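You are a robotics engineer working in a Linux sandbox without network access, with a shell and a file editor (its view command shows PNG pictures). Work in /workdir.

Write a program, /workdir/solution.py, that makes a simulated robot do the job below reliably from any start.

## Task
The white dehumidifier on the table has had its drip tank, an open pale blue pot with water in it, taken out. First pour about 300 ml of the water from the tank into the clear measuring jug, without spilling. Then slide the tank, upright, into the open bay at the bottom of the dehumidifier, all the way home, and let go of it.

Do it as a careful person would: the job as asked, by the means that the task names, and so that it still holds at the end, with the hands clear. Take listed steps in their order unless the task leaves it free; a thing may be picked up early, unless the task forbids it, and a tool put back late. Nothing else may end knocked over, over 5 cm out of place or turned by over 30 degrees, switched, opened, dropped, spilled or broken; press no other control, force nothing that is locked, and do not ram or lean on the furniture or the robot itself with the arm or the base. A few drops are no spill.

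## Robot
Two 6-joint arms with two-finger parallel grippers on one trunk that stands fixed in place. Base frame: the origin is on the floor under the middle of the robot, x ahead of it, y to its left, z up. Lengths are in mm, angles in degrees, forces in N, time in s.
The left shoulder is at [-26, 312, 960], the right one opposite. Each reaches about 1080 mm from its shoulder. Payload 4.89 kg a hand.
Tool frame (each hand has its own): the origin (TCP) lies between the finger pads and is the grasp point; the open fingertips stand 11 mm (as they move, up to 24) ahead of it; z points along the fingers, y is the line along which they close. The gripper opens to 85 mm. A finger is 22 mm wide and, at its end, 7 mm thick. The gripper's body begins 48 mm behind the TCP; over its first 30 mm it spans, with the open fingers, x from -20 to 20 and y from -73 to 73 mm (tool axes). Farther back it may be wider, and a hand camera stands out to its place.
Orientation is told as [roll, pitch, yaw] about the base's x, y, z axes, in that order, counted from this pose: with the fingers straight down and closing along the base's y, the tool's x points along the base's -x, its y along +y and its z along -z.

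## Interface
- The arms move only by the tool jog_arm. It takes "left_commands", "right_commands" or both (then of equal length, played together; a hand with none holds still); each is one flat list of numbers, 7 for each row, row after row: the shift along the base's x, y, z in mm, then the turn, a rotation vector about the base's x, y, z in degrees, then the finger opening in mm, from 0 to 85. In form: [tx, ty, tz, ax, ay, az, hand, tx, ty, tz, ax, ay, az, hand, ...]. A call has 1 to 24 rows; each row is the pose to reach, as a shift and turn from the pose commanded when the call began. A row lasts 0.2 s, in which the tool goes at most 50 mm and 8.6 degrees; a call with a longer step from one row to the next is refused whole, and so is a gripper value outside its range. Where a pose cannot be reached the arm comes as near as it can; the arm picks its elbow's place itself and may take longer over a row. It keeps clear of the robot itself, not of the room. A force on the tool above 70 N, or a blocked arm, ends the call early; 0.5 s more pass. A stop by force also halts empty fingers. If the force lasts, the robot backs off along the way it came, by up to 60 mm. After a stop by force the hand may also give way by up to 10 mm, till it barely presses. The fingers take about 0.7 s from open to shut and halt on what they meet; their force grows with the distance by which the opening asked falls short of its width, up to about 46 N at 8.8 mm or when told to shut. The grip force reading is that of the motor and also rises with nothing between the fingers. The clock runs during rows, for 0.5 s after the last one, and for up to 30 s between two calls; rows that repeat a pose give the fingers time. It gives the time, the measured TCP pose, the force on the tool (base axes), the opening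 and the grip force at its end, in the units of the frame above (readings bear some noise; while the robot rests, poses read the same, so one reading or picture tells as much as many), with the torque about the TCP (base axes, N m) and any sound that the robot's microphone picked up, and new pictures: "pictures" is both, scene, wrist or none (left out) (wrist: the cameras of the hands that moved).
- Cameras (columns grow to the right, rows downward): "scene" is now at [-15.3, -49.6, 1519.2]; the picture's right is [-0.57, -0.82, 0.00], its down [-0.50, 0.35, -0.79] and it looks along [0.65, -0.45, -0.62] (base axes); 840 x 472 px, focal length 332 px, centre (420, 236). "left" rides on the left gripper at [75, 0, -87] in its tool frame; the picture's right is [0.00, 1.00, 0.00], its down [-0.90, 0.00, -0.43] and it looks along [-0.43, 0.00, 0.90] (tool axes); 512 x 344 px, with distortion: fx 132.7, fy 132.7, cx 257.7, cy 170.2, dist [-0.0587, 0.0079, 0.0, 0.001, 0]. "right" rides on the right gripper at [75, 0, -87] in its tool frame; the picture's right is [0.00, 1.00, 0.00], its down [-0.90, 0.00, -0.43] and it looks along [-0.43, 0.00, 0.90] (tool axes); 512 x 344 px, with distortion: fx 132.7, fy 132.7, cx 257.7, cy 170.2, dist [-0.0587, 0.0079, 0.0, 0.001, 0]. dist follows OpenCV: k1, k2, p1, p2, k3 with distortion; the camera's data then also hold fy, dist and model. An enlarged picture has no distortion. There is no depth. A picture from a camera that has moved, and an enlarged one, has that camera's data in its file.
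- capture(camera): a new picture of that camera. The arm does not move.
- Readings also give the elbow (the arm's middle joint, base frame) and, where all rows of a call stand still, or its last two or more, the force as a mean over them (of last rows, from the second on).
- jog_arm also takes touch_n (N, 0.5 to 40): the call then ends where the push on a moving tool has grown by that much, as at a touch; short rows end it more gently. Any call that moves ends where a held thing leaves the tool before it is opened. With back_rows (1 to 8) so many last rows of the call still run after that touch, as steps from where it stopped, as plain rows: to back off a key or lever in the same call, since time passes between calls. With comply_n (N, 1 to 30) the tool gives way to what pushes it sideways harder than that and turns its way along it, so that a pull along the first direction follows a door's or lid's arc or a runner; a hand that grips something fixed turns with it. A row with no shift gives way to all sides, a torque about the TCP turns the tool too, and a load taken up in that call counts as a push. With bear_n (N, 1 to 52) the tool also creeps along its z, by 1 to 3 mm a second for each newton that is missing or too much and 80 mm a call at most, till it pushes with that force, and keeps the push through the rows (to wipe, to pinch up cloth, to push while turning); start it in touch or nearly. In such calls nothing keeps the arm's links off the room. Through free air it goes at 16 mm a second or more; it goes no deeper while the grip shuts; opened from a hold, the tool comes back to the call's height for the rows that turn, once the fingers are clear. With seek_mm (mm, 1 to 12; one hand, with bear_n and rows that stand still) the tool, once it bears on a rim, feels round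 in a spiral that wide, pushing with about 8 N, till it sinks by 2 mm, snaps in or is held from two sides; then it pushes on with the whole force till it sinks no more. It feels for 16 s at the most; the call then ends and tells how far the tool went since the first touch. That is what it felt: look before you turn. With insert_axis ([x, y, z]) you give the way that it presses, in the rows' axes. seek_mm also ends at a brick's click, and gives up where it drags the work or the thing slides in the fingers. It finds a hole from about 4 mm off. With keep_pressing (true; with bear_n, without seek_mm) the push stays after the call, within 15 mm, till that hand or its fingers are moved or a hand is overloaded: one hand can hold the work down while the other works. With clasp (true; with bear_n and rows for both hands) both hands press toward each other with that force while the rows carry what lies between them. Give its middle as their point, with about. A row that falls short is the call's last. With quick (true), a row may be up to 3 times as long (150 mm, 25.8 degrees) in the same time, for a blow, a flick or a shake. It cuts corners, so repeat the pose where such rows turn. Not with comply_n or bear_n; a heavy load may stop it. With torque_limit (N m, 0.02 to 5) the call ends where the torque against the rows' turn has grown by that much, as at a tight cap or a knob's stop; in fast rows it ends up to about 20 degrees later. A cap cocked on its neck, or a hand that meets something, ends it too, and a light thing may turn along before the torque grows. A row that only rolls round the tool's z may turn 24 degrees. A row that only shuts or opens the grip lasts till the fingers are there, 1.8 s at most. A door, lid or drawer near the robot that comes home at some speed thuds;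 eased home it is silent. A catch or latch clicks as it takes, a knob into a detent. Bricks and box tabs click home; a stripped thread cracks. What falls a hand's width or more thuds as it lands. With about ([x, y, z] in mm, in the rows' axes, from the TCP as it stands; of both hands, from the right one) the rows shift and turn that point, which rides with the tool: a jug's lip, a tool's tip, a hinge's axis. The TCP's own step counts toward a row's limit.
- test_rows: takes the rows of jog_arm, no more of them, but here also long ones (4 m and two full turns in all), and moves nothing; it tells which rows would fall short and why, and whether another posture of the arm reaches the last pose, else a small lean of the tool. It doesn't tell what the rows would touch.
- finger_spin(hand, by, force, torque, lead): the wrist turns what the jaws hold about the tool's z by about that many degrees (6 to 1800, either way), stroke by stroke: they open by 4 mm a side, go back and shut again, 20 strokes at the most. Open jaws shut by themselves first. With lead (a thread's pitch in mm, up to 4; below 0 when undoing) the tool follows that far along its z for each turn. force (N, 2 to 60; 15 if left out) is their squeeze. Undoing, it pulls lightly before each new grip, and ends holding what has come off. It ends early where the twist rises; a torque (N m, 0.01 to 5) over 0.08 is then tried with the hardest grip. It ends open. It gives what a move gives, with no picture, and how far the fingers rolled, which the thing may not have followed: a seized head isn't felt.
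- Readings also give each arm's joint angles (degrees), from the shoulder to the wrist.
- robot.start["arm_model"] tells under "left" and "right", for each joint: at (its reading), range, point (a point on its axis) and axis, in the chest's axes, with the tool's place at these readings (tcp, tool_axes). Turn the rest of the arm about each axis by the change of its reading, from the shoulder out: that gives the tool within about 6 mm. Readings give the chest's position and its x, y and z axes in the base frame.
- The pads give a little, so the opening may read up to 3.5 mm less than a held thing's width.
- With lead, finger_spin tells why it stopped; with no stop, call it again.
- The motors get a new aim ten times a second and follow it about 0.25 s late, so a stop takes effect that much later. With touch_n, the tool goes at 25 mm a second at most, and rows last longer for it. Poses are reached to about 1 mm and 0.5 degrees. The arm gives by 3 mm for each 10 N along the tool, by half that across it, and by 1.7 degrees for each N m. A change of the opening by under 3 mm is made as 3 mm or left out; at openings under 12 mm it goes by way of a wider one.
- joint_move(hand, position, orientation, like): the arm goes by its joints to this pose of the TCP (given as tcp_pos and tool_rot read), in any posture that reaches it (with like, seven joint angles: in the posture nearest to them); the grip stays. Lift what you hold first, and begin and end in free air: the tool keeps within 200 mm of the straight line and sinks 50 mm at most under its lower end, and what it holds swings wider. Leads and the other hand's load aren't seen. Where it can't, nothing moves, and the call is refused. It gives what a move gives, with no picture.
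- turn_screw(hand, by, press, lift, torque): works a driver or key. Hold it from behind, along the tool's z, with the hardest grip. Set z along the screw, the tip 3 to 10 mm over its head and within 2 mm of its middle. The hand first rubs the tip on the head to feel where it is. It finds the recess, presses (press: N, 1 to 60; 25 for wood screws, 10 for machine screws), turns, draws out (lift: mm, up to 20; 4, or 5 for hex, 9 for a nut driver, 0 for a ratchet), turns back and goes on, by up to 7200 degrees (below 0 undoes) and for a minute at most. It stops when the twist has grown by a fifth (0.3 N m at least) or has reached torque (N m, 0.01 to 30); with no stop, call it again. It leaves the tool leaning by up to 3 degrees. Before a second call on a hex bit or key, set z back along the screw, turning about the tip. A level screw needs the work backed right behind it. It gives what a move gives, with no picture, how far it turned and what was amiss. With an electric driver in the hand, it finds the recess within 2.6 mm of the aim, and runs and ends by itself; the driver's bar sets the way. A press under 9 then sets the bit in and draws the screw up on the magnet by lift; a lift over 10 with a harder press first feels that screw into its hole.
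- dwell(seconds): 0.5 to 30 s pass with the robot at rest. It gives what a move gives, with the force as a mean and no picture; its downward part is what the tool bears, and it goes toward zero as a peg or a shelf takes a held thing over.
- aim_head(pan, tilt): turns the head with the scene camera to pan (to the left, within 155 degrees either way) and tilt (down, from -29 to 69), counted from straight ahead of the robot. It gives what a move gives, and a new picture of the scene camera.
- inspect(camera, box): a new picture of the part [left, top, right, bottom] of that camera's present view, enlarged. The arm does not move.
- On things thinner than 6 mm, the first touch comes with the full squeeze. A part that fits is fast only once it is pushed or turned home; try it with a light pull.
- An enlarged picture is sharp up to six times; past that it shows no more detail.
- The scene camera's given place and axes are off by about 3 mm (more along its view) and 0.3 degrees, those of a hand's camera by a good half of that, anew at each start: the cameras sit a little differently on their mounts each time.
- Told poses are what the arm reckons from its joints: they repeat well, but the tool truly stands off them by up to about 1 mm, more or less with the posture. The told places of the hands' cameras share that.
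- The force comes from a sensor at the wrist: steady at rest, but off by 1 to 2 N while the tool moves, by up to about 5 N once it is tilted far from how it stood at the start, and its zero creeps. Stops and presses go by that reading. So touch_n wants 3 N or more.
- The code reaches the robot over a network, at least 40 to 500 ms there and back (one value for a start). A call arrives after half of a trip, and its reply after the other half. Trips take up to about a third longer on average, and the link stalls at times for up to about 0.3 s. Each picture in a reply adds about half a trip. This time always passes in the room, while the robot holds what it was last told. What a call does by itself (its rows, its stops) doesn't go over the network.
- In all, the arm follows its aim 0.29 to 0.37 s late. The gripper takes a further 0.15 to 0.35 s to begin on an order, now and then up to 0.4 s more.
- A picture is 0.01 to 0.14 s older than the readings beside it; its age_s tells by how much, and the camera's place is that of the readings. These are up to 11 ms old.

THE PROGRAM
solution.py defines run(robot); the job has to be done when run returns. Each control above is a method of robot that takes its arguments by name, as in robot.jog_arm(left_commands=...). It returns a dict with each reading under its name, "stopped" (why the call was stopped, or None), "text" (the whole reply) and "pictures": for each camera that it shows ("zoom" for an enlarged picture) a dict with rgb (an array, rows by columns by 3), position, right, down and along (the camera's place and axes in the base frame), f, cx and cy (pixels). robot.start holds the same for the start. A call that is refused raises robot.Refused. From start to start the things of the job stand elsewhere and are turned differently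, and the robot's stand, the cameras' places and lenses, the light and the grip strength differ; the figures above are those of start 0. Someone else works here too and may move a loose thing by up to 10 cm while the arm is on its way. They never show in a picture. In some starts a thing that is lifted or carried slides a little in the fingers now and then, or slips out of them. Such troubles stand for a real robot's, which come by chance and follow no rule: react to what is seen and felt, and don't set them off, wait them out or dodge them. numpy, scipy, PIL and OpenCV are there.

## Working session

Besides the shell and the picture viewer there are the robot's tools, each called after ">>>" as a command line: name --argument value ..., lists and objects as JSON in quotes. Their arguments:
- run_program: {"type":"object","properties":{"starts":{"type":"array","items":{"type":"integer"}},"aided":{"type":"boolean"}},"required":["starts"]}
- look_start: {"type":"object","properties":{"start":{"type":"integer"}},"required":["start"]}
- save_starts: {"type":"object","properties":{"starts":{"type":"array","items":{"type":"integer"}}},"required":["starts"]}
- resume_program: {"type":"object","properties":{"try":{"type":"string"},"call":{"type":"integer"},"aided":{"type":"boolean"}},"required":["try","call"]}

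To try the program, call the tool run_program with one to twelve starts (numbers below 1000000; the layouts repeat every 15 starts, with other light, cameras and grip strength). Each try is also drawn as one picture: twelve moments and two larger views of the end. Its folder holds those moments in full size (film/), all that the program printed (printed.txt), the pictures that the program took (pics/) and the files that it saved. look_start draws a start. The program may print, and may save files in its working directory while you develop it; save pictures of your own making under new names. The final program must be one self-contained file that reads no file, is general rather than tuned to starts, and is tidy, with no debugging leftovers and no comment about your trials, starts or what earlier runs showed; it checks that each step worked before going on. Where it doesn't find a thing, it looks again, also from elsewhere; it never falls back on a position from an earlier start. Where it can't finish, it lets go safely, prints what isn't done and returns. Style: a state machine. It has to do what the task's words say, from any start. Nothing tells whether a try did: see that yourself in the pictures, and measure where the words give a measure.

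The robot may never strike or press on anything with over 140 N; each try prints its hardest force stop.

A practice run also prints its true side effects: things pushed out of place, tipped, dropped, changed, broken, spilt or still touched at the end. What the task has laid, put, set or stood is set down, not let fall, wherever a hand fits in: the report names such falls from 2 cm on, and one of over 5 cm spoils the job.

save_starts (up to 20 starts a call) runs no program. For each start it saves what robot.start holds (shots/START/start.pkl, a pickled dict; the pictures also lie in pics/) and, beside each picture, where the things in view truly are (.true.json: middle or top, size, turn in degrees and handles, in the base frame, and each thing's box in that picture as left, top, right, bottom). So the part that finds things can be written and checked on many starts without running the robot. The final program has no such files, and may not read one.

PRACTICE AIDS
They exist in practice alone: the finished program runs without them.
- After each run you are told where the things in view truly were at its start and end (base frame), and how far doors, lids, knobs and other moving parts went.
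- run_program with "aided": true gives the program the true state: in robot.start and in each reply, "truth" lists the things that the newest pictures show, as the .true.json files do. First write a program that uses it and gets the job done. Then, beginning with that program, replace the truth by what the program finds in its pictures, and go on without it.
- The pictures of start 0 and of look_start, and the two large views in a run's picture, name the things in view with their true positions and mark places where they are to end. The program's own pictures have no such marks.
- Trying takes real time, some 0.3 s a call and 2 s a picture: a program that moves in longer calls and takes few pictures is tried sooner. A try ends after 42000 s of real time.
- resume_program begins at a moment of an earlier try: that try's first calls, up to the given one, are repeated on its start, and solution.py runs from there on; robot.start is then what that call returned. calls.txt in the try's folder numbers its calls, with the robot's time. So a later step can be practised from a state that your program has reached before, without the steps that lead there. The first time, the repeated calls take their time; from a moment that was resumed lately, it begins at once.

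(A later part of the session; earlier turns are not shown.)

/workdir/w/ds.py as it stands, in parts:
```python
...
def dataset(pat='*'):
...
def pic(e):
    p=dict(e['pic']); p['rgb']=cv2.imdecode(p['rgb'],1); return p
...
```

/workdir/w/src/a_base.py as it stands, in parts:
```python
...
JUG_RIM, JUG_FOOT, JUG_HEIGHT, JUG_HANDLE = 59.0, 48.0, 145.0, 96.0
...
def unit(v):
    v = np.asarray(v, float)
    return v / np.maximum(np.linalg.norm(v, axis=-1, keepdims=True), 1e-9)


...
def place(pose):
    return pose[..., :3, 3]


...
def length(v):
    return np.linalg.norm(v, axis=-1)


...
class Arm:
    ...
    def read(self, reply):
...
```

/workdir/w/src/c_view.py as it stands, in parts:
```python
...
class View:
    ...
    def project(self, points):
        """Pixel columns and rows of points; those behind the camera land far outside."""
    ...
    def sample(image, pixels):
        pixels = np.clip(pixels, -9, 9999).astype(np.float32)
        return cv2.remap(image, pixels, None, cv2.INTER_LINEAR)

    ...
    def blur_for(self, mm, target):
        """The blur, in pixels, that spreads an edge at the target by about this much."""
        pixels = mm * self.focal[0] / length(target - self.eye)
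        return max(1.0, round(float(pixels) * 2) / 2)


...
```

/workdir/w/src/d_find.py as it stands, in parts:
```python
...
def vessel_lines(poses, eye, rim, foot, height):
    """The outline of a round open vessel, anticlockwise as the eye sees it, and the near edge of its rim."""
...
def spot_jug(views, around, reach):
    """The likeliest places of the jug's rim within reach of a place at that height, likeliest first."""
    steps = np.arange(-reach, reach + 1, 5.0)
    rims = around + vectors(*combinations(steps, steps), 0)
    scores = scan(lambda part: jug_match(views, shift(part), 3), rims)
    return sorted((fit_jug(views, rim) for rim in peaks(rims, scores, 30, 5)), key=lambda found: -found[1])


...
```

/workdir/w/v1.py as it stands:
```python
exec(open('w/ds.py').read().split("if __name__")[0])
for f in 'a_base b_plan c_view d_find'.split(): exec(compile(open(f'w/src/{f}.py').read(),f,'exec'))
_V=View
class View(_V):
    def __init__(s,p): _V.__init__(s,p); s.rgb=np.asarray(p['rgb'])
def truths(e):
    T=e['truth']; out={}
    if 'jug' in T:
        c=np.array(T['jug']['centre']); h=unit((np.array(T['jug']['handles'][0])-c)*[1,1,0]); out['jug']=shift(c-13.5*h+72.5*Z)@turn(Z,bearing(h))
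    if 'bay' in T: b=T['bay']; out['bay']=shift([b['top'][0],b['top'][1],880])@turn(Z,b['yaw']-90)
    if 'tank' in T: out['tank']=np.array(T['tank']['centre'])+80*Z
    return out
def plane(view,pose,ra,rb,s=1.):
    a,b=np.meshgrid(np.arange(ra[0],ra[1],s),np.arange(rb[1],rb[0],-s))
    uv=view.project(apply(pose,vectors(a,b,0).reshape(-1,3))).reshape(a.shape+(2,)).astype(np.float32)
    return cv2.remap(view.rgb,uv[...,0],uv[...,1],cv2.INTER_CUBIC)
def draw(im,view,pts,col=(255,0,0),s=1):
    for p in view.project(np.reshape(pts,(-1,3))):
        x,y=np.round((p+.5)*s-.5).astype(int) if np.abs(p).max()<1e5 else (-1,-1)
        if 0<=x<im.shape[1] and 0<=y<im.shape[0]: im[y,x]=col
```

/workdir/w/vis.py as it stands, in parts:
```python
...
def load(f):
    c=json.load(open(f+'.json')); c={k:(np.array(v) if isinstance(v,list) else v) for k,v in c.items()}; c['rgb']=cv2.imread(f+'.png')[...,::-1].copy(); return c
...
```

```bash
cd /workdir; cat > w/t.py <<'EOF'
exec(open('w/v1.py').read())
D=dataset()
def steps(self, channel, blur, lines):
    if (channel, blur,CAP) not in self.slopes:
        smooth = cv2.GaussianBlur(self.channels[channel], (0, 0), blur)
        slope = np.dstack(np.gradient(smooth)[::-1]) * np.float32(2.5 * blur)
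        strongest = cv2.dilate(length(slope), np.ones((2 * int(blur + 1.5) + 1,) * 2))[...,None]
        self.slopes[channel, blur,CAP] = slope / (strongest + CAP[1]+strongest**3/CAP[0]**2)
    pixels = self.project(lines)
    way = unit(np.diff(pixels, axis=-2))
    slope = self.sample(self.slopes[channel, blur,CAP], (pixels[:, 1:] + pixels[:, :-1]) / 2)
    return way[..., 0] * slope[..., 1] - way[..., 1] * slope[..., 0]
View.steps=steps
def mk(mode,mm2):
    def jm(views, poses, mm):
        scores = []
        for view in views:
            outline, near = vessel_lines(poses, view.eye, JUG_RIM, JUG_FOOT, JUG_HEIGHT)
            blur = view.blur_for(max(mm,mm2), np.median(place(poses), 0))
            s=view.steps('light',blur,outline); w=length(np.diff(outline,axis=1)); n=np.abs(view.steps('light',blur,near)); wn=length(np.diff(near,axis=1))*.5
            if mode==0: scores.append(((s*w).sum(1)+(n*wn).sum(1))/(w.sum(1)+wn.sum(1))); continue
            parts=[slice(0,16),slice(16,32),slice(32,40),slice(40,52),slice(52,60)]
            m=np.array([s[:,p].mean(1) for p in parts]+[n.mean(1)]); W=np.array([w[:,p].sum(1)*(.5 if i<2 else 1) for i,p in enumerate(parts)]+[wn.sum(1)])
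            scores.append((np.log(np.maximum(m,-.05)+mode)*W).sum(0)/W.sum(0))
        return np.mean(scores, 0) if mode==0 else np.exp(np.mean(scores,0))-mode
    return jm
VV={k:{t:[View(pic(e)) for e in d if e['tag']==t] for t in('table zoom','table','jug top','jug','jug wide')} for k,d in D.items()}
for CAP,mode,mm2 in [((9,.05),0,2),((.5,.03),0,2),((.35,.02),0,2),((.5,.03),.2,2),((.5,.03),.1,2)]:
    jug_match=mk(mode,mm2); M={}
    for k,d in D.items():
        T=truths(d[12]); j=place(T['jug']); V=VV[k]; around=np.append(T['tank'][:2],j[2]+2)
        for n,vs,a,r in [('zoom2',V['table zoom'],around,600),('wide2',V['table'],around,600),('top',V['jug top'],j+[3,4,2],110),('glance',V['jug'][:1],j+[3,4,2],110),('gwide',V['jug wide'][:1],j+[3,4,2],110)]:
            if not vs: continue
            R=spot_jug(vs,a,r); t=[(q,length((p-j)[:2])) for p,q in R if length((p-j)[:2])<15]; f=[q for p,q in R if length((p-j)[:2])>=15]
            M.setdefault(n,[]).append((*(max(t) if t else (0,99)),max(f)))
    print(CAP,mode,mm2)
    for n,m in M.items(): m=np.array(m); print(f'  {n:7} true min {m[:,0].min():.2f} med {np.median(m[:,0]):.2f} false max {m[:,2].max():.2f} med {np.median(m[:,2]):.2f} min gap {(m[:,0]-m[:,2]).min():.2f} err max {m[:,1].max():.1f} mean {m[:,1].mean():.1f}')
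EOF
python3 w/t.py
```

```text
(9, 0.05) 0 2
  zoom2   true min 0.29 med 0.47 false max 0.31 med 0.26 min gap 0.02 err max 6.9 mean 3.2
  wide2   true min 0.35 med 0.51 false max 0.36 med 0.33 min gap 0.00 err max 8.1 mean 3.7
  top     true min 0.53 med 0.67 false max 0.34 med 0.22 min gap 0.33 err max 6.5 mean 2.4
  glance  true min 0.30 med 0.43 false max 0.32 med 0.22 min gap 0.04 err max 5.9 mean 2.9
  gwide   true min 0.28 med 0.42 false max 0.27 med 0.22 min gap 0.07 err max 10.7 mean 4.0
(0.5, 0.03) 0 2
  zoom2   true min 0.24 med 0.40 false max 0.31 med 0.25 min gap -0.01 err max 6.9 mean 3.2
  wide2   true min 0.31 med 0.46 false max 0.34 med 0.29 min gap 0.01 err max 8.0 mean 3.6
  top     true min 0.42 med 0.57 false max 0.33 med 0.21 min gap 0.21 err max 6.5 mean 2.4
  glance  true min 0.27 med 0.33 false max 0.25 med 0.18 min gap 0.03 err max 5.9 mean 2.8
  gwide   true min 0.23 med 0.35 false max 0.28 med 0.19 min gap 0.04 err max 10.1 mean 4.1
(0.35, 0.02) 0 2
  zoom2   true min 0.00 med 0.35 false max 0.31 med 0.26 min gap -0.26 err max 99.0 mean 10.7
  wide2   true min 0.28 med 0.39 false max 0.34 med 0.29 min gap -0.03 err max 8.0 mean 3.6
  top     true min 0.34 med 0.49 false max 0.34 med 0.22 min gap 0.12 err max 6.5 mean 2.3
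  glance  true min 0.22 med 0.28 false max 0.23 med 0.19 min gap 0.01 err max 8.2 mean 3.4
  gwide   true min 0.19 med 0.30 false max 0.22 med 0.19 min gap -0.01 err max 10.2 mean 4.2
(0.5, 0.03) 0.2 2
  zoom2   true min 0.00 med 0.40 false max 0.32 med 0.26 min gap -0.27 err max 99.0 mean 18.1
  wide2   true min 0.00 med 0.46 false max 0.34 med 0.29 min gap -0.29 err max 99.0 mean 11.3
  top     true min 0.41 med 0.57 false max 0.36 med 0.22 min gap 0.20 err max 6.5 mean 2.4
  glance  true min 0.28 med 0.35 false max 0.26 med 0.20 min gap 0.02 err max 6.2 mean 2.7
  gwide   true min 0.23 med 0.36 false max 0.29 med 0.20 min gap 0.04 err max 10.2 mean 4.1
(0.5, 0.03) 0.1 2
  zoom2   true min 0.00 med 0.39 false max 0.31 med 0.26 min gap -0.26 err max 99.0 mean 18.2
  wide2   true min 0.00 med 0.46 false max 0.34 med 0.29 min gap -0.29 err max 99.0 mean 12.0
  top     true min 0.41 med 0.57 false max 0.35 med 0.21 min gap 0.20 err max 6.5 mean 2.4
  glance  true min 0.25 med 0.33 false max 0.25 med 0.18 min gap 0.01 err max 6.2 mean 2.6
  gwide   true min 0.20 med 0.34 false max 0.27 med 0.19 min gap 0.01 err max 10.1 mean 4.3
```

```bash
cd /workdir; for s in 1 3 9 11; do echo start $s; grep -E "hold open|poured [0-9.]+ [0-9-]" runs/018_start$s/printed.txt | sed -E 's/ water.*load/ load/' | cut -c1-90; done; ls runs/018_start5 runs/018_start5/film; cat w/src/d_find.py | tail -50
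```

```text
start 1
call 34 t=45.8 hold open 7.5 load 4.59
call 39 t=58.0 hold open 7.5 load 5.0
call 42 t=65.0 hold open 7.5 load 6.2
call 67 t=123.6 poured 76.07422544038093 1.5779645231282018 load 4.32
call 83 t=166.3 poured 82.96507973938589 0.5468928184622541 load 2.98
call 85 t=171.4 hold open 7.5 load 2.0
call 88 t=183.7 hold open 7.5 load 2.9
call 91 t=190.7 hold open 7.5 load 2.2
start 3
call 34 t=54.4 hold open 7.1 load 2.82
call 39 t=66.3 hold open 7.1 load 2.7
call 42 t=73.8 hold open 7.1 load 2.3
call 67 t=135.0 poured 75.39638369032686 4.203516854388184 load 0.98
call 83 t=183.2 poured 84.73591732872066 3.5822064973917804 load -0.37
call 85 t=188.4 hold open 7.1 load 0.5
call 89 t=206.0 hold open 7.1 load 0.2
call 92 t=213.5 hold open 7.1 load 1.5
start 9
call 34 t=47.6 hold open 6.8 load 5.95
call 39 t=61.4 hold open 6.5 load 6.5
call 42 t=68.3 hold open 6.8 load 3.2
call 67 t=127.0 poured 73.21289710578579 6.601396060466328 load 3.14
call 84 t=177.3 poured 84.31379503249198 7.617456050077351 load 1.12
call 99 t=220.7 poured 84.57330727084803 6.183150206284552 load -0.13
call 101 t=225.8 hold open 7.2 load 3.0
call 105 t=241.6 hold open 7.2 load 0.3
call 108 t=248.7 hold open 7.2 load 1.3
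start 11
call 34 t=58.9 hold open 7.2 load 5.57
call 42 t=87.0 hold open 7.2 load 7.8
call 45 t=96.3 hold open 7.2 load 6.8
call 70 t=163.8 poured 72.66866169688757 1.3792395911410438 load 4.63
call 85 t=210.8 poured 78.24806693345558 0.6618001325202272 load 3.17
call 87 t=216.9 hold open 7.2 load 4.4
call 93 t=244.7 hold open 7.2 load 4.9
call 96 t=253.8 hold open 7.2 load 4.1
runs/018_start5:
calls.txt
data.pkl
film
film.png
pics
printed.txt
solution.py
times.txt

runs/018_start5/film:
00_0s.png
01_12s.png
02_24s.png
03_44s.png
04_67s.png
05_87s.png
06_101s.png
07_125s.png
08_151s.png
09_179s.png
10_204s.png
11_234s.png
    """The pose of the bay near the given one, and how well it fits."""
    state, spread = np.append(place(bay), bearing(bay[:3, 0])), doubt * np.array([1, 1, 0.6, 0.3])
    for mm in (doubt / 2, 1.5):
        state = climb(lambda trials: case_match(views, standing(trials), mm), state, spread)
        spread = spread / 3
    return standing(state), case_match(views, standing(state[None]), 2)[0]


def jug_match(views, poses, mm):
    """The jug is clear, but what lies behind its wall looks darker, and darker still behind two walls."""
    scores = []
    for view in views:
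        outline, near = vessel_lines(poses, view.eye, JUG_RIM, JUG_FOOT, JUG_HEIGHT)
        blur = view.blur_for(mm, np.median(place(poses), 0))
        scores.append(match(view, blur, [("light", 1, outline), ("light", -0.5, near)]))
    return np.mean(scores, 0)


def spot_jug(views, around, reach):
    """The likeliest places of the jug's rim within reach of a place at that height, likeliest first."""
    steps = np.arange(-reach, reach + 1, 5.0)
    rims = around + vectors(*combinations(steps, steps), 0)
    scores = scan(lambda part: jug_match(views, shift(part), 3), rims)
    return sorted((fit_jug(views, rim) for rim in peaks(rims, scores, 30, 5)), key=lambda found: -found[1])


def fit_jug(views, rim):
    """The jug's rim near the given place, and how well it fits."""
    rim = climb(lambda trials: jug_match(views, shift(trials), 1), rim, [3, 3, 0], rounds=6)
    return rim, jug_match(views, shift(rim[None]), 1.5)[0]


def fit_held(view, tank):
    """The pose of the held tank, which may have slid or turned between the pads, and how well it fits."""
    pads = shift((TANK_RIM - 1) * X - 22 * Z)
    seen = ring(TANK_RIM, 0, 72)[np.arange(2, 71)]
    seen = seen[view.project(apply(tank, seen))[:, 1] < 0.62 * view.size[1]]

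    def moved(trials):
        slid = shift(vectors(trials[:, 0], 0, trials[:, 1]))
        return tank @ pads @ slid @ turn(X, trials[:, 2]) @ turn(Y, trials[:, 3]) @ turn(Z, trials[:, 4]) @ np.linalg.inv(pads)

    def score(trials, blur):
        return match(view, blur, [("warm", 1, apply(moved(trials), seen))]) - 0.004 * (trials[:, 0] ** 2 + trials[:, 3] ** 2 / 4)

    state, spread = np.zeros(5), np.array([1.0, 7, 6, 2, 4])
    for blur in (5.0, 2.0, 1.0):
        state = climb(lambda trials: score(trials, blur), state, spread)
        spread = spread / 2.5
    return moved(state[None])[0], score(state[None], 1.5)[0], state
```

```bash
cd /workdir; tail -12 runs/018_start4/printed.txt | cut -c1-220; tail -5 runs/018_start4/calls.txt | cut -c1-300; echo; tail -6 runs/018_start6/printed.txt | cut -c1-220; tail -4 runs/018_start6/calls.txt | cut -c1-200; echo; tail -14 runs/018_start5/printed.txt | cut -c1-220; python3 - <<'EOF'
import pickle
for k in ('018_4','018_14'):
    d=pickle.load(open(f'/workdir/data/{k}.pkl','rb'))
    for e in d[-4:]: print(k,e['tag'],e['n'],e['joints']['right'][0],e['joints']['right'][2][:3,3])
EOF
```

```text
call 55 t=108.8 pouring 72.48122602675635 water 476 poured 0 true tilt 71 tank [ 613.1 -194.5  222. ] load 5.0
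call 67 t=137.1 poured 72.48122602675635 4.958527273993596 water 398 poured 78 true tilt 51 tank [ 595.4 -192.3  215. ] load 4.94
  ~~ call 69 jog_arm t=145.7 in hand [-27.  -67.9  52.4] tilt 69 70.4 open 7.2
call 71 t=156.8 pouring 81.71578286062189 water 398 poured 78 true tilt 81 tank [ 621.5 -195.9  224. ] load 3.3
call 83 t=185.8 poured 81.71578286062189 4.878376871299281 water 174 poured 302 true tilt 51 tank [ 596.1 -193.   216. ] load 2.23
call 85 t=190.8 hold open 7.2 water 174 poured 302 true tilt 1 tank [ 528.2 -184.6  151. ] load 2.2
call 85 t=190.8 plan entry [ 63.  -0. 197.] 21.000000000000004 [  -5.1   30.1   76.   133.6   96.2 -161.8] water 174 poured 302 true tilt 1 tank [ 528.2 -184.6  151. ] load 2.2
call 88 t=204.4 hold open 7.2 water 174 poured 302 true tilt 1 tank [188.1  -0.  151. ] load 4.1
call 91 t=211.9 hold open 7.2 water 174 poured 302 true tilt 2 tank [ 64.3   0.7 119. ] load 5.0
  .. call 92 jog_arm t=213.5 {} stopped in row 4 (right hand): the force on the tool changed by as much as was asked; the commanded pose now lies on the row's line, as far along as the tool got
  ~~ call 93 jog_arm t=215.2 in hand [-27.6 -70.9  47.9] tilt 0 0.6 open 39.2
enter_bay: the right arm fell short of its aim
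90 211.9 s jog_arm
91 212.1 s capture
92 213.5 s jog_arm
93 215.2 s jog_arm
94 218.4 s jog_arm

call 19 t=21.6 surveyed water 0 poured 0 true tilt 0 tank [240.4 -91.9  80. ] load -0.4
call 25 t=35.1 tank seen water 0 poured 0 true tilt 0 tank [240.4 -91.9  80. ] load -1.22
  !! call 29 jog_arm t=40.7 tank moved [-3.  2.  0.] 2.0 tilt 0
  ~~ call 30 jog_arm t=42.8 in hand [-63.4 -54.8 112.4] tilt 0 1.0 open 0.0
  .. call 30 jog_arm t=42.8 {} stopped in row 6 (right hand): the held thing left the tool; the commanded pose is now the measured one
pick: the right arm was stopped: stopped in row 6 (right hand): the held thing left the tool; the commanded pose is now the measured one
27 39.0 s jog_arm
28 39.1 s capture
29 40.7 s jog_arm
30 42.8 s jog_arm

call 72 t=150.7 pouring 79.66000081600154 water 338 poured 135 true tilt 78 tank [ 499.9 -173.2  223. ] load 5.2
call 84 t=179.0 poured 79.66000081600154 2.1156622667983527 water 159 poured 313 true tilt 50 tank [ 474.5 -177.5  216. ] load 3.81
call 86 t=184.0 hold open 5.5 water 159 poured 313 true tilt 2 tank [ 408.  -184.6  153. ] load 2.3
call 86 t=184.0 plan entry [ 63.  -0. 197.] 29.999999999999996 [   4.1   60.3   22.5  110.3   96.3 -161.7] water 159 poured 313 true tilt 2 tank [ 408.  -184.6  153. ] load 2.3
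call 89 t=196.3 hold open 5.5 water 159 poured 313 true tilt 2 tank [190.2   0.7 152. ] load 2.9
call 92 t=203.6 hold open 5.5 water 159 poured 313 true tilt 2 tank [ 64.3   2.1 120. ] load 3.4
  .. call 93 jog_arm t=204.6 {} stopped in row 1 (right hand): the force on the tool changed by as much as was asked; the commanded pose now lies on the row's line, as far along as the tool got
  ~~ call 94 jog_arm t=206.5 in hand [-28.7 -67.   59.8] tilt 0 1.0 open 39.6
call 96 t=209.5 tank seen water 159 poured 313 true tilt 0 tank [ 62.9   4.9 110. ] load 0.2
call 98 t=216.2 before push water 159 poured 313 true tilt 0 tank [ 62.9   4.9 110. ] load 1.9
  !! call 99 jog_arm t=222.2 tank moved [56. 60.  3.] 3.0 tilt 2
  .. call 99 jog_arm t=222.2 {} stopped in row 22 (right hand): the force on the tool changed by as much as was asked; the commanded pose now lies on the row's line, as far along as the tool got
call 99 t=222.2 pushed True [48.4  2.1 82.3] [43.9 -0.  82.1] water 159 poured 313 true tilt 2 tank [-19.1   2.1 113. ] load 0.3
  !! call 100 jog_arm t=224.6 tank moved [-3. -2. -3.] -1.0 tilt 0
018_4 pouring 72 [-88.1  -5.6 101.3  24.3  64.2 -90. ] [ 304.9 -586.  1179.6]
018_4 hold 85 [-26.3   2.5  93.1  67.7  87.4  11.3] [ 468.7 -460.1 1086.2]
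018_4 hold 88 [ -14.2   16.7   90.4  135.2   92.1 -170.2] [ 768.2 -470.4 1085.1]
018_4 hold 91 [  -5.5   29.8   76.6  134.3   95.3 -162.2] [ 855.1 -384.4 1051.5]
018_14 hold 91 [  -5.3   30.    76.1  133.8   95.8 -162. ] [ 856.3 -383.4 1051.8]
018_14 tank 95 [  -8.1   20.9   81.4  130.5   95.1 -164.7] [ 805.2 -411.7 1107.5]
018_14 home 102 [-19.7  14.1 103.2 167.1  42.3 -56. ] [ 768.9 -342.2 1163.5]
018_14 level 104 [  12.1   30.8   74.4   42.2  118.7 -121.9] [ 498.4 -307.3 1036.6]
```

```bash
cd /workdir && ls -la . w w/src && cat w/src/a_base.py
```

```text
.:
total 76
drwxr-xr-x  9 agent agent  4096 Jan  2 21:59 .
drwxr-xr-x 22 root  root   4096 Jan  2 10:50 ..
drwxr-xr-x  2 agent agent  4096 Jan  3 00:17 data
drwxr-xr-x  3 agent agent  4096 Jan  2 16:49 keep
drwxr-xr-x  2 agent agent  4096 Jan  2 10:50 pics
drwxr-xr-x 30 agent agent  4096 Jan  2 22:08 runs
drwxr-xr-x 37 agent agent  4096 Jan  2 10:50 shots
-rw-r--r--  1 agent agent 39524 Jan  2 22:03 solution.py
drwxr-xr-x  3 agent agent  4096 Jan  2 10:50 start0
drwxr-xr-x  3 agent agent  4096 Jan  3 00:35 w

w:
total 14808
drwxr-xr-x 3 agent agent    4096 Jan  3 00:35 .
drwxr-xr-x 9 agent agent    4096 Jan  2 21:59 ..
-rw-r--r-- 1 agent agent 2902442 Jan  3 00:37 a.png
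-rw-r--r-- 1 agent agent 2416796 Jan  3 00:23 b.png
-rw-r--r-- 1 agent agent    1610 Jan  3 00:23 ds.py
-rw-r--r-- 1 agent agent     465 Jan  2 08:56 e1.py
-rw-r--r-- 1 agent agent     851 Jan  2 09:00 e2.py
-rw-r--r-- 1 agent agent    2054 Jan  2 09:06 e3.py
-rw-r--r-- 1 agent agent    1389 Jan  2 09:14 e4.py
-rw-r--r-- 1 agent agent    1642 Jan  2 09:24 e5.py
-rw-r--r-- 1 agent agent    3093 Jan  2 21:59 fake.py
-rw-r--r-- 1 agent agent     602 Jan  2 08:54 k0.py
-rw-r--r-- 1 agent agent     967 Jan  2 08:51 lay.py
-rw-r--r-- 1 agent agent    6266 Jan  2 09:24 lib.py
-rw-r--r-- 1 agent agent 2419319 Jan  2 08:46 m0.png
-rw-r--r-- 1 agent agent 2497262 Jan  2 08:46 m1.png
-rw-r--r-- 1 agent agent 2610438 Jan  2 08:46 m2.png
-rw-r--r-- 1 agent agent 2208703 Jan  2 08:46 m3.png
-rw-r--r-- 1 agent agent     686 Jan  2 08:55 sheet.py
drwxr-xr-x 2 agent agent    4096 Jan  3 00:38 src
-rw-r--r-- 1 agent agent    2775 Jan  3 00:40 t.py
-rw-r--r-- 1 agent agent     733 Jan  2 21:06 t1.py
-rw-r--r-- 1 agent agent     661 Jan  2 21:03 t2.py
-rw-r--r-- 1 agent agent    1342 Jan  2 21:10 t3.py
-rw-r--r-- 1 agent agent     391 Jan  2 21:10 t4.py
-rw-r--r-- 1 agent agent     668 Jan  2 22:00 t5.py
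-rw-r--r-- 1 agent agent    1144 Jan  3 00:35 v1.py
-rw-r--r-- 1 agent agent    1310 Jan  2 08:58 vis.py

w/src:
total 72
drwxr-xr-x 2 agent agent  4096 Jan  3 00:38 .
drwxr-xr-x 3 agent agent  4096 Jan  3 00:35 ..
-rw-r--r-- 1 agent agent 15416 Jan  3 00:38 a_base.py
-rw-r--r-- 1 agent agent  9569 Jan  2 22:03 b_plan.py
-rw-r--r-- 1 agent agent  4143 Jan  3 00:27 c_view.py
-rw-r--r-- 1 agent agent  9107 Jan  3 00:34 d_find.py
-rw-r--r-- 1 agent agent  6991 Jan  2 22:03 e_job.py
-rw-r--r-- 1 agent agent  5111 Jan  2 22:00 z_dev1.py
"""Pour 300 ml from the dehumidifier's tank into the measuring jug, then slide the tank home.

The hand cameras find the tank, the jug and the dehumidifier. One hand pinches the tank's wall,
pours by weight, stands the tank in the mouth of the bay and pushes it to the back wall.
Lengths are in mm, angles in degrees, forces in N; poses are 4 x 4 matrices in the base frame.
"""
import itertools

import cv2
import numpy as np
from scipy.ndimage import map_coordinates, uniform_filter1d
from scipy.sparse import coo_matrix
from scipy.sparse.csgraph import dijkstra
from scipy.spatial import cKDTree
from scipy.spatial.transform import Rotation, Slerp

X, Y, Z = np.eye(3)

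# The tank's frame lies in the middle of its rim, with x toward the place where it is pinched.
TANK_RIM, TANK_FOOT, TANK_HEIGHT, TANK_TAPER = 74.5, 66.5, 160.0, 3.0
TANK_WEIGHT = 1.2

# The jug's frame lies in the middle of its rim, with x toward the handle.
JUG_RIM, JUG_FOOT, JUG_HEIGHT, JUG_HANDLE = 59.0, 48.0, 145.0, 96.0

# The bay's frame lies on the table under the middle of the bay, with x out of its mouth.
BAY_DEPTH, BAY_WIDTH, BAY_FLOOR, BAY_CEILING = 85.0, 160.0, 30.0, 250.0
CASE_BACK, CASE_WIDTH, CASE_TOP = -155.0, 170.0, 500.0
CASE_BOXES = np.array([
    [[CASE_BACK, -CASE_WIDTH, BAY_CEILING], [BAY_DEPTH, CASE_WIDTH, CASE_TOP]],
    [[CASE_BACK, -CASE_WIDTH, 0], [BAY_DEPTH, CASE_WIDTH, BAY_FLOOR]],
    [[CASE_BACK, -CASE_WIDTH, 0], [BAY_DEPTH, -BAY_WIDTH, CASE_TOP]],
    [[CASE_BACK, BAY_WIDTH, 0], [BAY_DEPTH, CASE_WIDTH, CASE_TOP]],
    [[CASE_BACK, -CASE_WIDTH, 0], [-BAY_DEPTH, CASE_WIDTH, CASE_TOP]],
    [[0, -160, 300], [103, 20, 480]],       # fan grille
    [[0, 60, 335], [115, 120, 395]],        # dial
])

WANTED_ML = 300.0
ML_PER_N = 1000 / 9.81
CARRY_HEIGHT = 70.0


class Trouble(Exception):
    """A step did not work; the state machine decides how to go on."""


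# ---------------------------------------------------------------------------------- geometry

def unit(v):
    v = np.asarray(v, float)
    return v / np.maximum(np.linalg.norm(v, axis=-1, keepdims=True), 1e-9)


def vectors(*parts):
    return np.stack(np.broadcast_arrays(*parts), -1).astype(float)


def combinations(*choices):
    """Every combination of the choices, as one flat array for each of them."""
    return [grid.ravel() for grid in np.meshgrid(*choices, indexing="ij")]


def shift(offset):
    offset = np.asarray(offset, float)
    pose = np.tile(np.eye(4), offset.shape[:-1] + (1, 1))
    pose[..., :3, 3] = offset
    return pose


def turn(axis, degrees):
    angle = np.radians(np.asarray(degrees, float))[..., None, None]
    cross = np.zeros((4, 4))
    cross[:3, :3] = np.cross(np.eye(3), axis)
    return np.eye(4) + np.sin(angle) * cross + (1 - np.cos(angle)) * (cross @ cross)


def place(pose):
    return pose[..., :3, 3]


def apply(pose, points):
    return points @ np.swapaxes(pose[..., :3, :3], -1, -2) + place(pose)[..., None, :]


def bearing(v):
    return np.degrees(np.arctan2(v[..., 1], v[..., 0]))


def heading(degrees):
    return vectors(np.cos(np.radians(degrees)), np.sin(np.radians(degrees)), 0)


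def wrap(degrees):
    return (degrees + 180) % 360 - 180


def length(v):
    return np.linalg.norm(v, axis=-1)


def angle_between(a, b):
    """The angle by which two poses are turned against each other."""
    trace = np.sum(a[..., :3, :3] * b[..., :3, :3], (-1, -2))
    return np.degrees(np.arccos(np.clip((trace - 1) / 2, -1, 1)))


def tilt_of(pose):
    return np.degrees(np.arccos(np.clip(pose[..., 2, 2], -1, 1)))


def ring(radius, z, count):
    return radius * heading(np.arange(count) * 360 / count) + z * Z


# -------------------------------------------------------------------------------------- arms

JOINT_RANGE = np.array([[-170, -70, 8, -60, 22, -172], [170, 110, 155, 265, 152, 172]], float)
CAMERA = np.array([75.0, 0.0, -87.0])
LINK_RADII = np.array([65] * 5 + [62, 52, 46, 44, 44] + [42] * 6, float)
TANK_POINTS = np.vstack([ring(TANK_RIM, 0, 12), ring(71, -80, 12), ring(TANK_FOOT, -TANK_HEIGHT, 12)])


def hand_balls(opening):
    """Balls (x, y, z, radius) in the tool's frame that cover the hand; the finger pads come first."""
    half, reach = opening / 2 + 4, 13 - opening * 0.14
    balls = [[0, s * half, z, 11] for z in (reach, reach - 16) for s in (1, -1)]
    balls += [[0, s * y, z, r] for s in (1, -1) for y, z, r in (
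        (half + 8, -28, 14), (40 + opening * 0.16, -48, 20), (43 + opening * 0.13, -68, 20), (38, -90, 20))]
    balls += [[0, 0, -z, 39] for z in (85, 110, 135, 165, 200)] + [[0, 0, -260, 45]]
    return np.array(balls + [[79, 0, -97, 25], [50, 0, -105, 20], [-38, 0, -97, 25]], float)


class Arm:
    """One arm: its kinematics, its latest readings and its moves."""

    def __init__(self, robot, name):
        self.robot, self.name = robot, name
        self.side = 1 if name == "right" else -1
        self.pan = np.array([60.0, -420.0 * self.side, 960.0])
        self.flange = np.eye(4)
        self.flange[:3, :3] = [[-1, 0, 0], [0, 0, self.side], [0, self.side, 0]]
        self.read(robot.start)
        self.asked_opening = 85.0 if self.opening > 60 else 0.0

    def read(self, reply):
        self.pose = shift(reply[self.name + "_tcp_pos"])
        rotation = Rotation.from_euler("xyz", reply[self.name + "_tool_rot"], degrees=True)
        self.pose[:3, :3] = rotation.as_matrix() @ np.diag([-1.0, 1.0, -1.0])
        self.joints = np.delete(reply[self.name + "_joint angles"], 2)
        self.opening = reply[self.name + "_opening"]
        self.load = -reply.get(self.name + "_mean force", reply[self.name + "_force"])[2]
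        self.time = reply["time"]

    def forward(self, q):
        """The tool's pose and points along the links at these joint angles."""
        s = self.side
        shoulder = shift(self.pan) @ turn(Z, s * q[..., 0]) @ turn(Y, q[..., 1])
        elbow = shoulder @ shift([0, 7 * s, 425]) @ turn(Y, q[..., 2])
        wrist = elbow @ shift([0, 0, 392]) @ turn(Y, -q[..., 3])
        tool = (wrist @ shift([100, 127 * s, 0]) @ turn(X, -s * q[..., 4]) @ turn(Y, q[..., 5])
                @ self.flange @ shift([0, 0, 242]))
        links = [apply(shoulder, vectors(0, 138 * s, np.linspace(0, 425, 5))),
                 apply(elbow, vectors(0, 0, np.linspace(0, 392, 6)[:5])),
                 apply(wrist, vectors([0, 0, 0, -18, 40, 100], s * np.array([-18, 35, 85, 127, 127, 127]), 0))]
        return tool, np.concatenate(links, -2)

    def inverse(self, pose):
        """Joint angles for these poses with the elbow up, and the degrees left to the nearest limit."""
        s = self.side
        wrist = place(pose) - 242 * pose[..., :3, 2] - self.pan
        out = np.sqrt(np.maximum(wrist[..., 0] ** 2 + wrist[..., 1] ** 2 - 134 ** 2, 0))
        pan = bearing(wrist) - np.degrees(np.arctan2(134 * s, out))
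        m = turn(Z, -pan) @ pose @ self.flange.T
        pitch = np.arctan2(-s * m[..., 0, 1], -s * m[..., 2, 1])
        x, z = out - 100 * np.cos(pitch), wrist[..., 2] + 100 * np.sin(pitch)
        cosine = np.clip((x * x + z * z - 425 ** 2 - 392 ** 2) / (2 * 425 * 392), -1, 1)
        elbow = np.arccos(cosine)
        lift = np.arctan2(x, z) - np.arctan2(392 * np.sin(elbow), 425 + 392 * cosine)
        q = np.degrees(vectors(s * np.radians(pan), lift, elbow, lift + elbow - pitch,
                               np.arccos(np.clip(m[..., 1, 1], -1, 1)),
                               np.arctan2(-s * m[..., 1, 0], s * m[..., 1, 2])))
        middle = JOINT_RANGE.mean(0)
        q = middle + wrap(q - middle)
        slack = np.minimum(q - JOINT_RANGE[0], JOINT_RANGE[1] - q).min(-1)
        return q, np.minimum(slack, (out - 110) / 4)

    def swing(self, poses, other):
        """How far the busiest joint turns between each of the poses and the other pose."""
        return np.abs(self.inverse(poses)[0] - self.inverse(other)[0]).max(-1)

    def balls(self, q, opening):
        """Centres and radii of balls that cover the arm and its hand."""
        tool, links = self.forward(q)
        hand = hand_balls(opening)
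        return np.concatenate([links, apply(tool, hand[:, :3])], -2), np.append(LINK_RADII, hand[:, 3])

    def rows(self, poses, **options):
        """Plays one call of rows; returns why it was stopped, if it was."""
        turns = Rotation.from_matrix(poses[:, :3, :3] @ self.pose[:3, :3].T).as_rotvec(degrees=True)
        table = np.column_stack([place(poses) - place(self.pose), turns, [self.asked_opening] * len(poses)])
        reply = self.robot.jog_arm(**{self.name + "_commands": table.ravel().tolist()}, pictures="none", **options)
        self.read(reply)
        return reply["stopped"]

    def follow(self, path, mm=40.0, degrees=7.0, touch=None):
        """Moves through the poses, at most so far a row. With touch, returns whether it touched."""
        path = np.concatenate([self.pose[None], np.reshape(path, (-1, 4, 4))])
        steps = np.maximum(length(np.diff(place(path), axis=0)) / mm, angle_between(path[1:], path[:-1]) / degrees)
        along = np.append(0, np.cumsum(steps + 1e-6))
        marks = np.linspace(0, along[-1], int(np.ceil(along[-1])) + 1)[1:]
        poses = shift(vectors(*[np.interp(marks, along, column) for column in place(path).T]))
        poses[:, :3, :3] = Slerp(along, Rotation.from_matrix(path[:, :3, :3]))(marks).as_matrix()
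        for part in np.array_split(poses, -(-len(poses) // 24)):
            stopped = self.rows(part, **({"touch_n": touch} if touch else {}))
            if stopped and touch:
                return True
            if stopped:
                raise Trouble(f"the {self.name} arm was stopped: {stopped}")
            if length(place(part[-1]) - place(self.pose)) > 7 or angle_between(part[-1], self.pose) > 2.5:
                raise Trouble(f"the {self.name} arm fell short of its aim")
        return False

    def grip(self, opening):
        self.asked_opening = opening
        self.rows(self.pose[None])

    def rest(self, seconds):
        self.read(self.robot.dwell(seconds=seconds))

    def weigh(self, pose, count):
        """The mean load at a pose. The sensor settles anew after each move, so the hand bobs in between."""
        loads = []
        for _ in range(count):
            if self.rows(np.array([shift(6 * Z) @ pose] + [pose] * 7)):
                raise Trouble("weighing was cut short")
            loads.append(self.load)
        return float(np.mean(loads))


# ------------------------------------------------------------------------------------- room

def box_distance(points, low, high):
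    excess = np.abs(points - (low + high) / 2) - (high - low) / 2
    return length(np.maximum(excess, 0)) + np.minimum(excess.max(-1), 0)


def post_distance(points, top, radius):
    """Distance to an upright cylinder that reaches from far below up to the point top."""
    aside, above = length(points[..., :2] - top[:2]) - radius, points[..., 2] - top[2]
    return np.hypot(np.maximum(aside, 0), np.maximum(above, 0)) + np.minimum(np.maximum(aside, above), 0)


class Room:
    """What is known of the things on the table, and how far the robot stays from them."""

    def __init__(self, arms):
        self.arms = arms
        self.tank = None        # middle of the tank's rim where it last stood
        self.jug = None         # pose of the jug
        self.bay = None         # pose of the bay

    @property
    def table(self):
        return self.tank[2] - TANK_HEIGHT if self.bay is None else self.bay[2, 3]

    def in_bay_frame(self, points):
        return (points - place(self.bay)) @ self.bay[:3, :3]

    def rearward(self, points):
        """How far points lie behind the bay's middle line, as seen from the robot."""
        return -np.sign(self.in_bay_frame(np.zeros(3))[1]) * self.in_bay_frame(points)[..., 1]

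    def distance(self, points, clutter):
        """Distance to the table and to what stands on it; clutter is the height left to unknown things."""
        if self.bay is None:
            away, height = length(points[..., :2]), points[..., 2]
            return np.min([np.maximum(680 - away, height - 1390), 900 - away, height - 1100], 0)
        local = self.in_bay_frame(points)
        parts = [local[..., 2] - clutter, max(250, self.rearward(self.tank) + 170) - self.rearward(points)]
        parts += [box_distance(local, low, high) for low, high in CASE_BOXES]
        if self.jug is None:
            parts.append(local[..., 2] - 220)
        return np.min(parts, 0)

    def clearance(self, arm, q, opening, hold=None, low=False, ignore=()):
        """The least gap between the arm, with the tank if it holds it, and everything else."""
        points, radii = arm.balls(q, opening)
        count = len(LINK_RADII)
        margins = np.where(np.arange(len(radii)) < count, 15.0, 0.0)
        clutter = np.where((margins == 0) & low, 0.0, 55.0)
        if hold is not None:
            tank = apply(arm.forward(q)[0] @ np.linalg.inv(hold), TANK_POINTS)
            points = np.concatenate([points, tank], -2)
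            radii, margins = np.pad(radii, (0, len(TANK_POINTS))), np.pad(margins, (0, len(TANK_POINTS)))
            clutter = np.append(clutter, [-100.0 if low else 40.0] * len(TANK_POINTS))
        points, radii, margins, clutter, own = points[..., 3:, :], radii[3:], margins[3:], clutter[3:], points
        gaps = np.minimum(self.distance(points, clutter), post_distance(points, np.array([-80, 0, 1650]), 80))
        if self.jug is not None:
            near = post_distance(points, place(self.jug), JUG_HANDLE + 10)
            if "jug" in ignore:
                near[..., -len(TANK_POINTS):] = np.inf
            gaps = np.minimum(gaps, near)
        if hold is None and self.tank is not None and "tank" not in ignore:
            gaps = np.minimum(gaps, post_distance(points, self.tank, TANK_RIM + 5))
        other = next(a for a in self.arms if a is not arm)
        centres, sizes = other.balls(other.joints, 85)
        for centre, size in zip(centres[2:count:2], sizes[2:count:2]):
            gaps = np.minimum(gaps, length(points - centre) - size - 35)
        gaps = np.minimum(gaps, length(points - apply(other.pose, -80 * Z[None])[0]) - 130)
        gaps = (gaps - radii - margins).min(-1)
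        if hold is not None:
            front_line = min(self.rearward(self.tank), self.rearward(place(self.jug)), -CASE_WIDTH)
            gaps = np.minimum(gaps, 24 + (self.rearward(tank.mean(-2)) - front_line) / 8)
        front, front_radii = points[..., count - 3:, :], radii[count - 3:]
        for k in range(9):
            gaps = np.minimum(gaps, (length(front - own[..., k, None, :]) - front_radii).min(-1) - LINK_RADII[k])
        return np.minimum(gaps, (post_distance(front, arm.pan + 70 * Z, 90) - front_radii).min(-1))

    def margin(self, arm, paths, opening, **options):
        """How much room each tool pose of each path leaves, to things and to the joints' limits."""
        q, slack = arm.inverse(paths)
        margin = np.where(slack > -3, 4 + 2 * slack, -1000.0)
        margin[np.abs(np.diff(q, axis=1)).max((1, 2), initial=0) > 60] = -1000.0
        usable = np.flatnonzero(margin.min(1) > -1000)
        for part in np.array_split(usable, 1 + len(usable) * paths.shape[1] // 3000):
            if len(part):
                margin[part] = np.minimum(margin[part], self.clearance(arm, q[part], opening, **options))
        return margin
```

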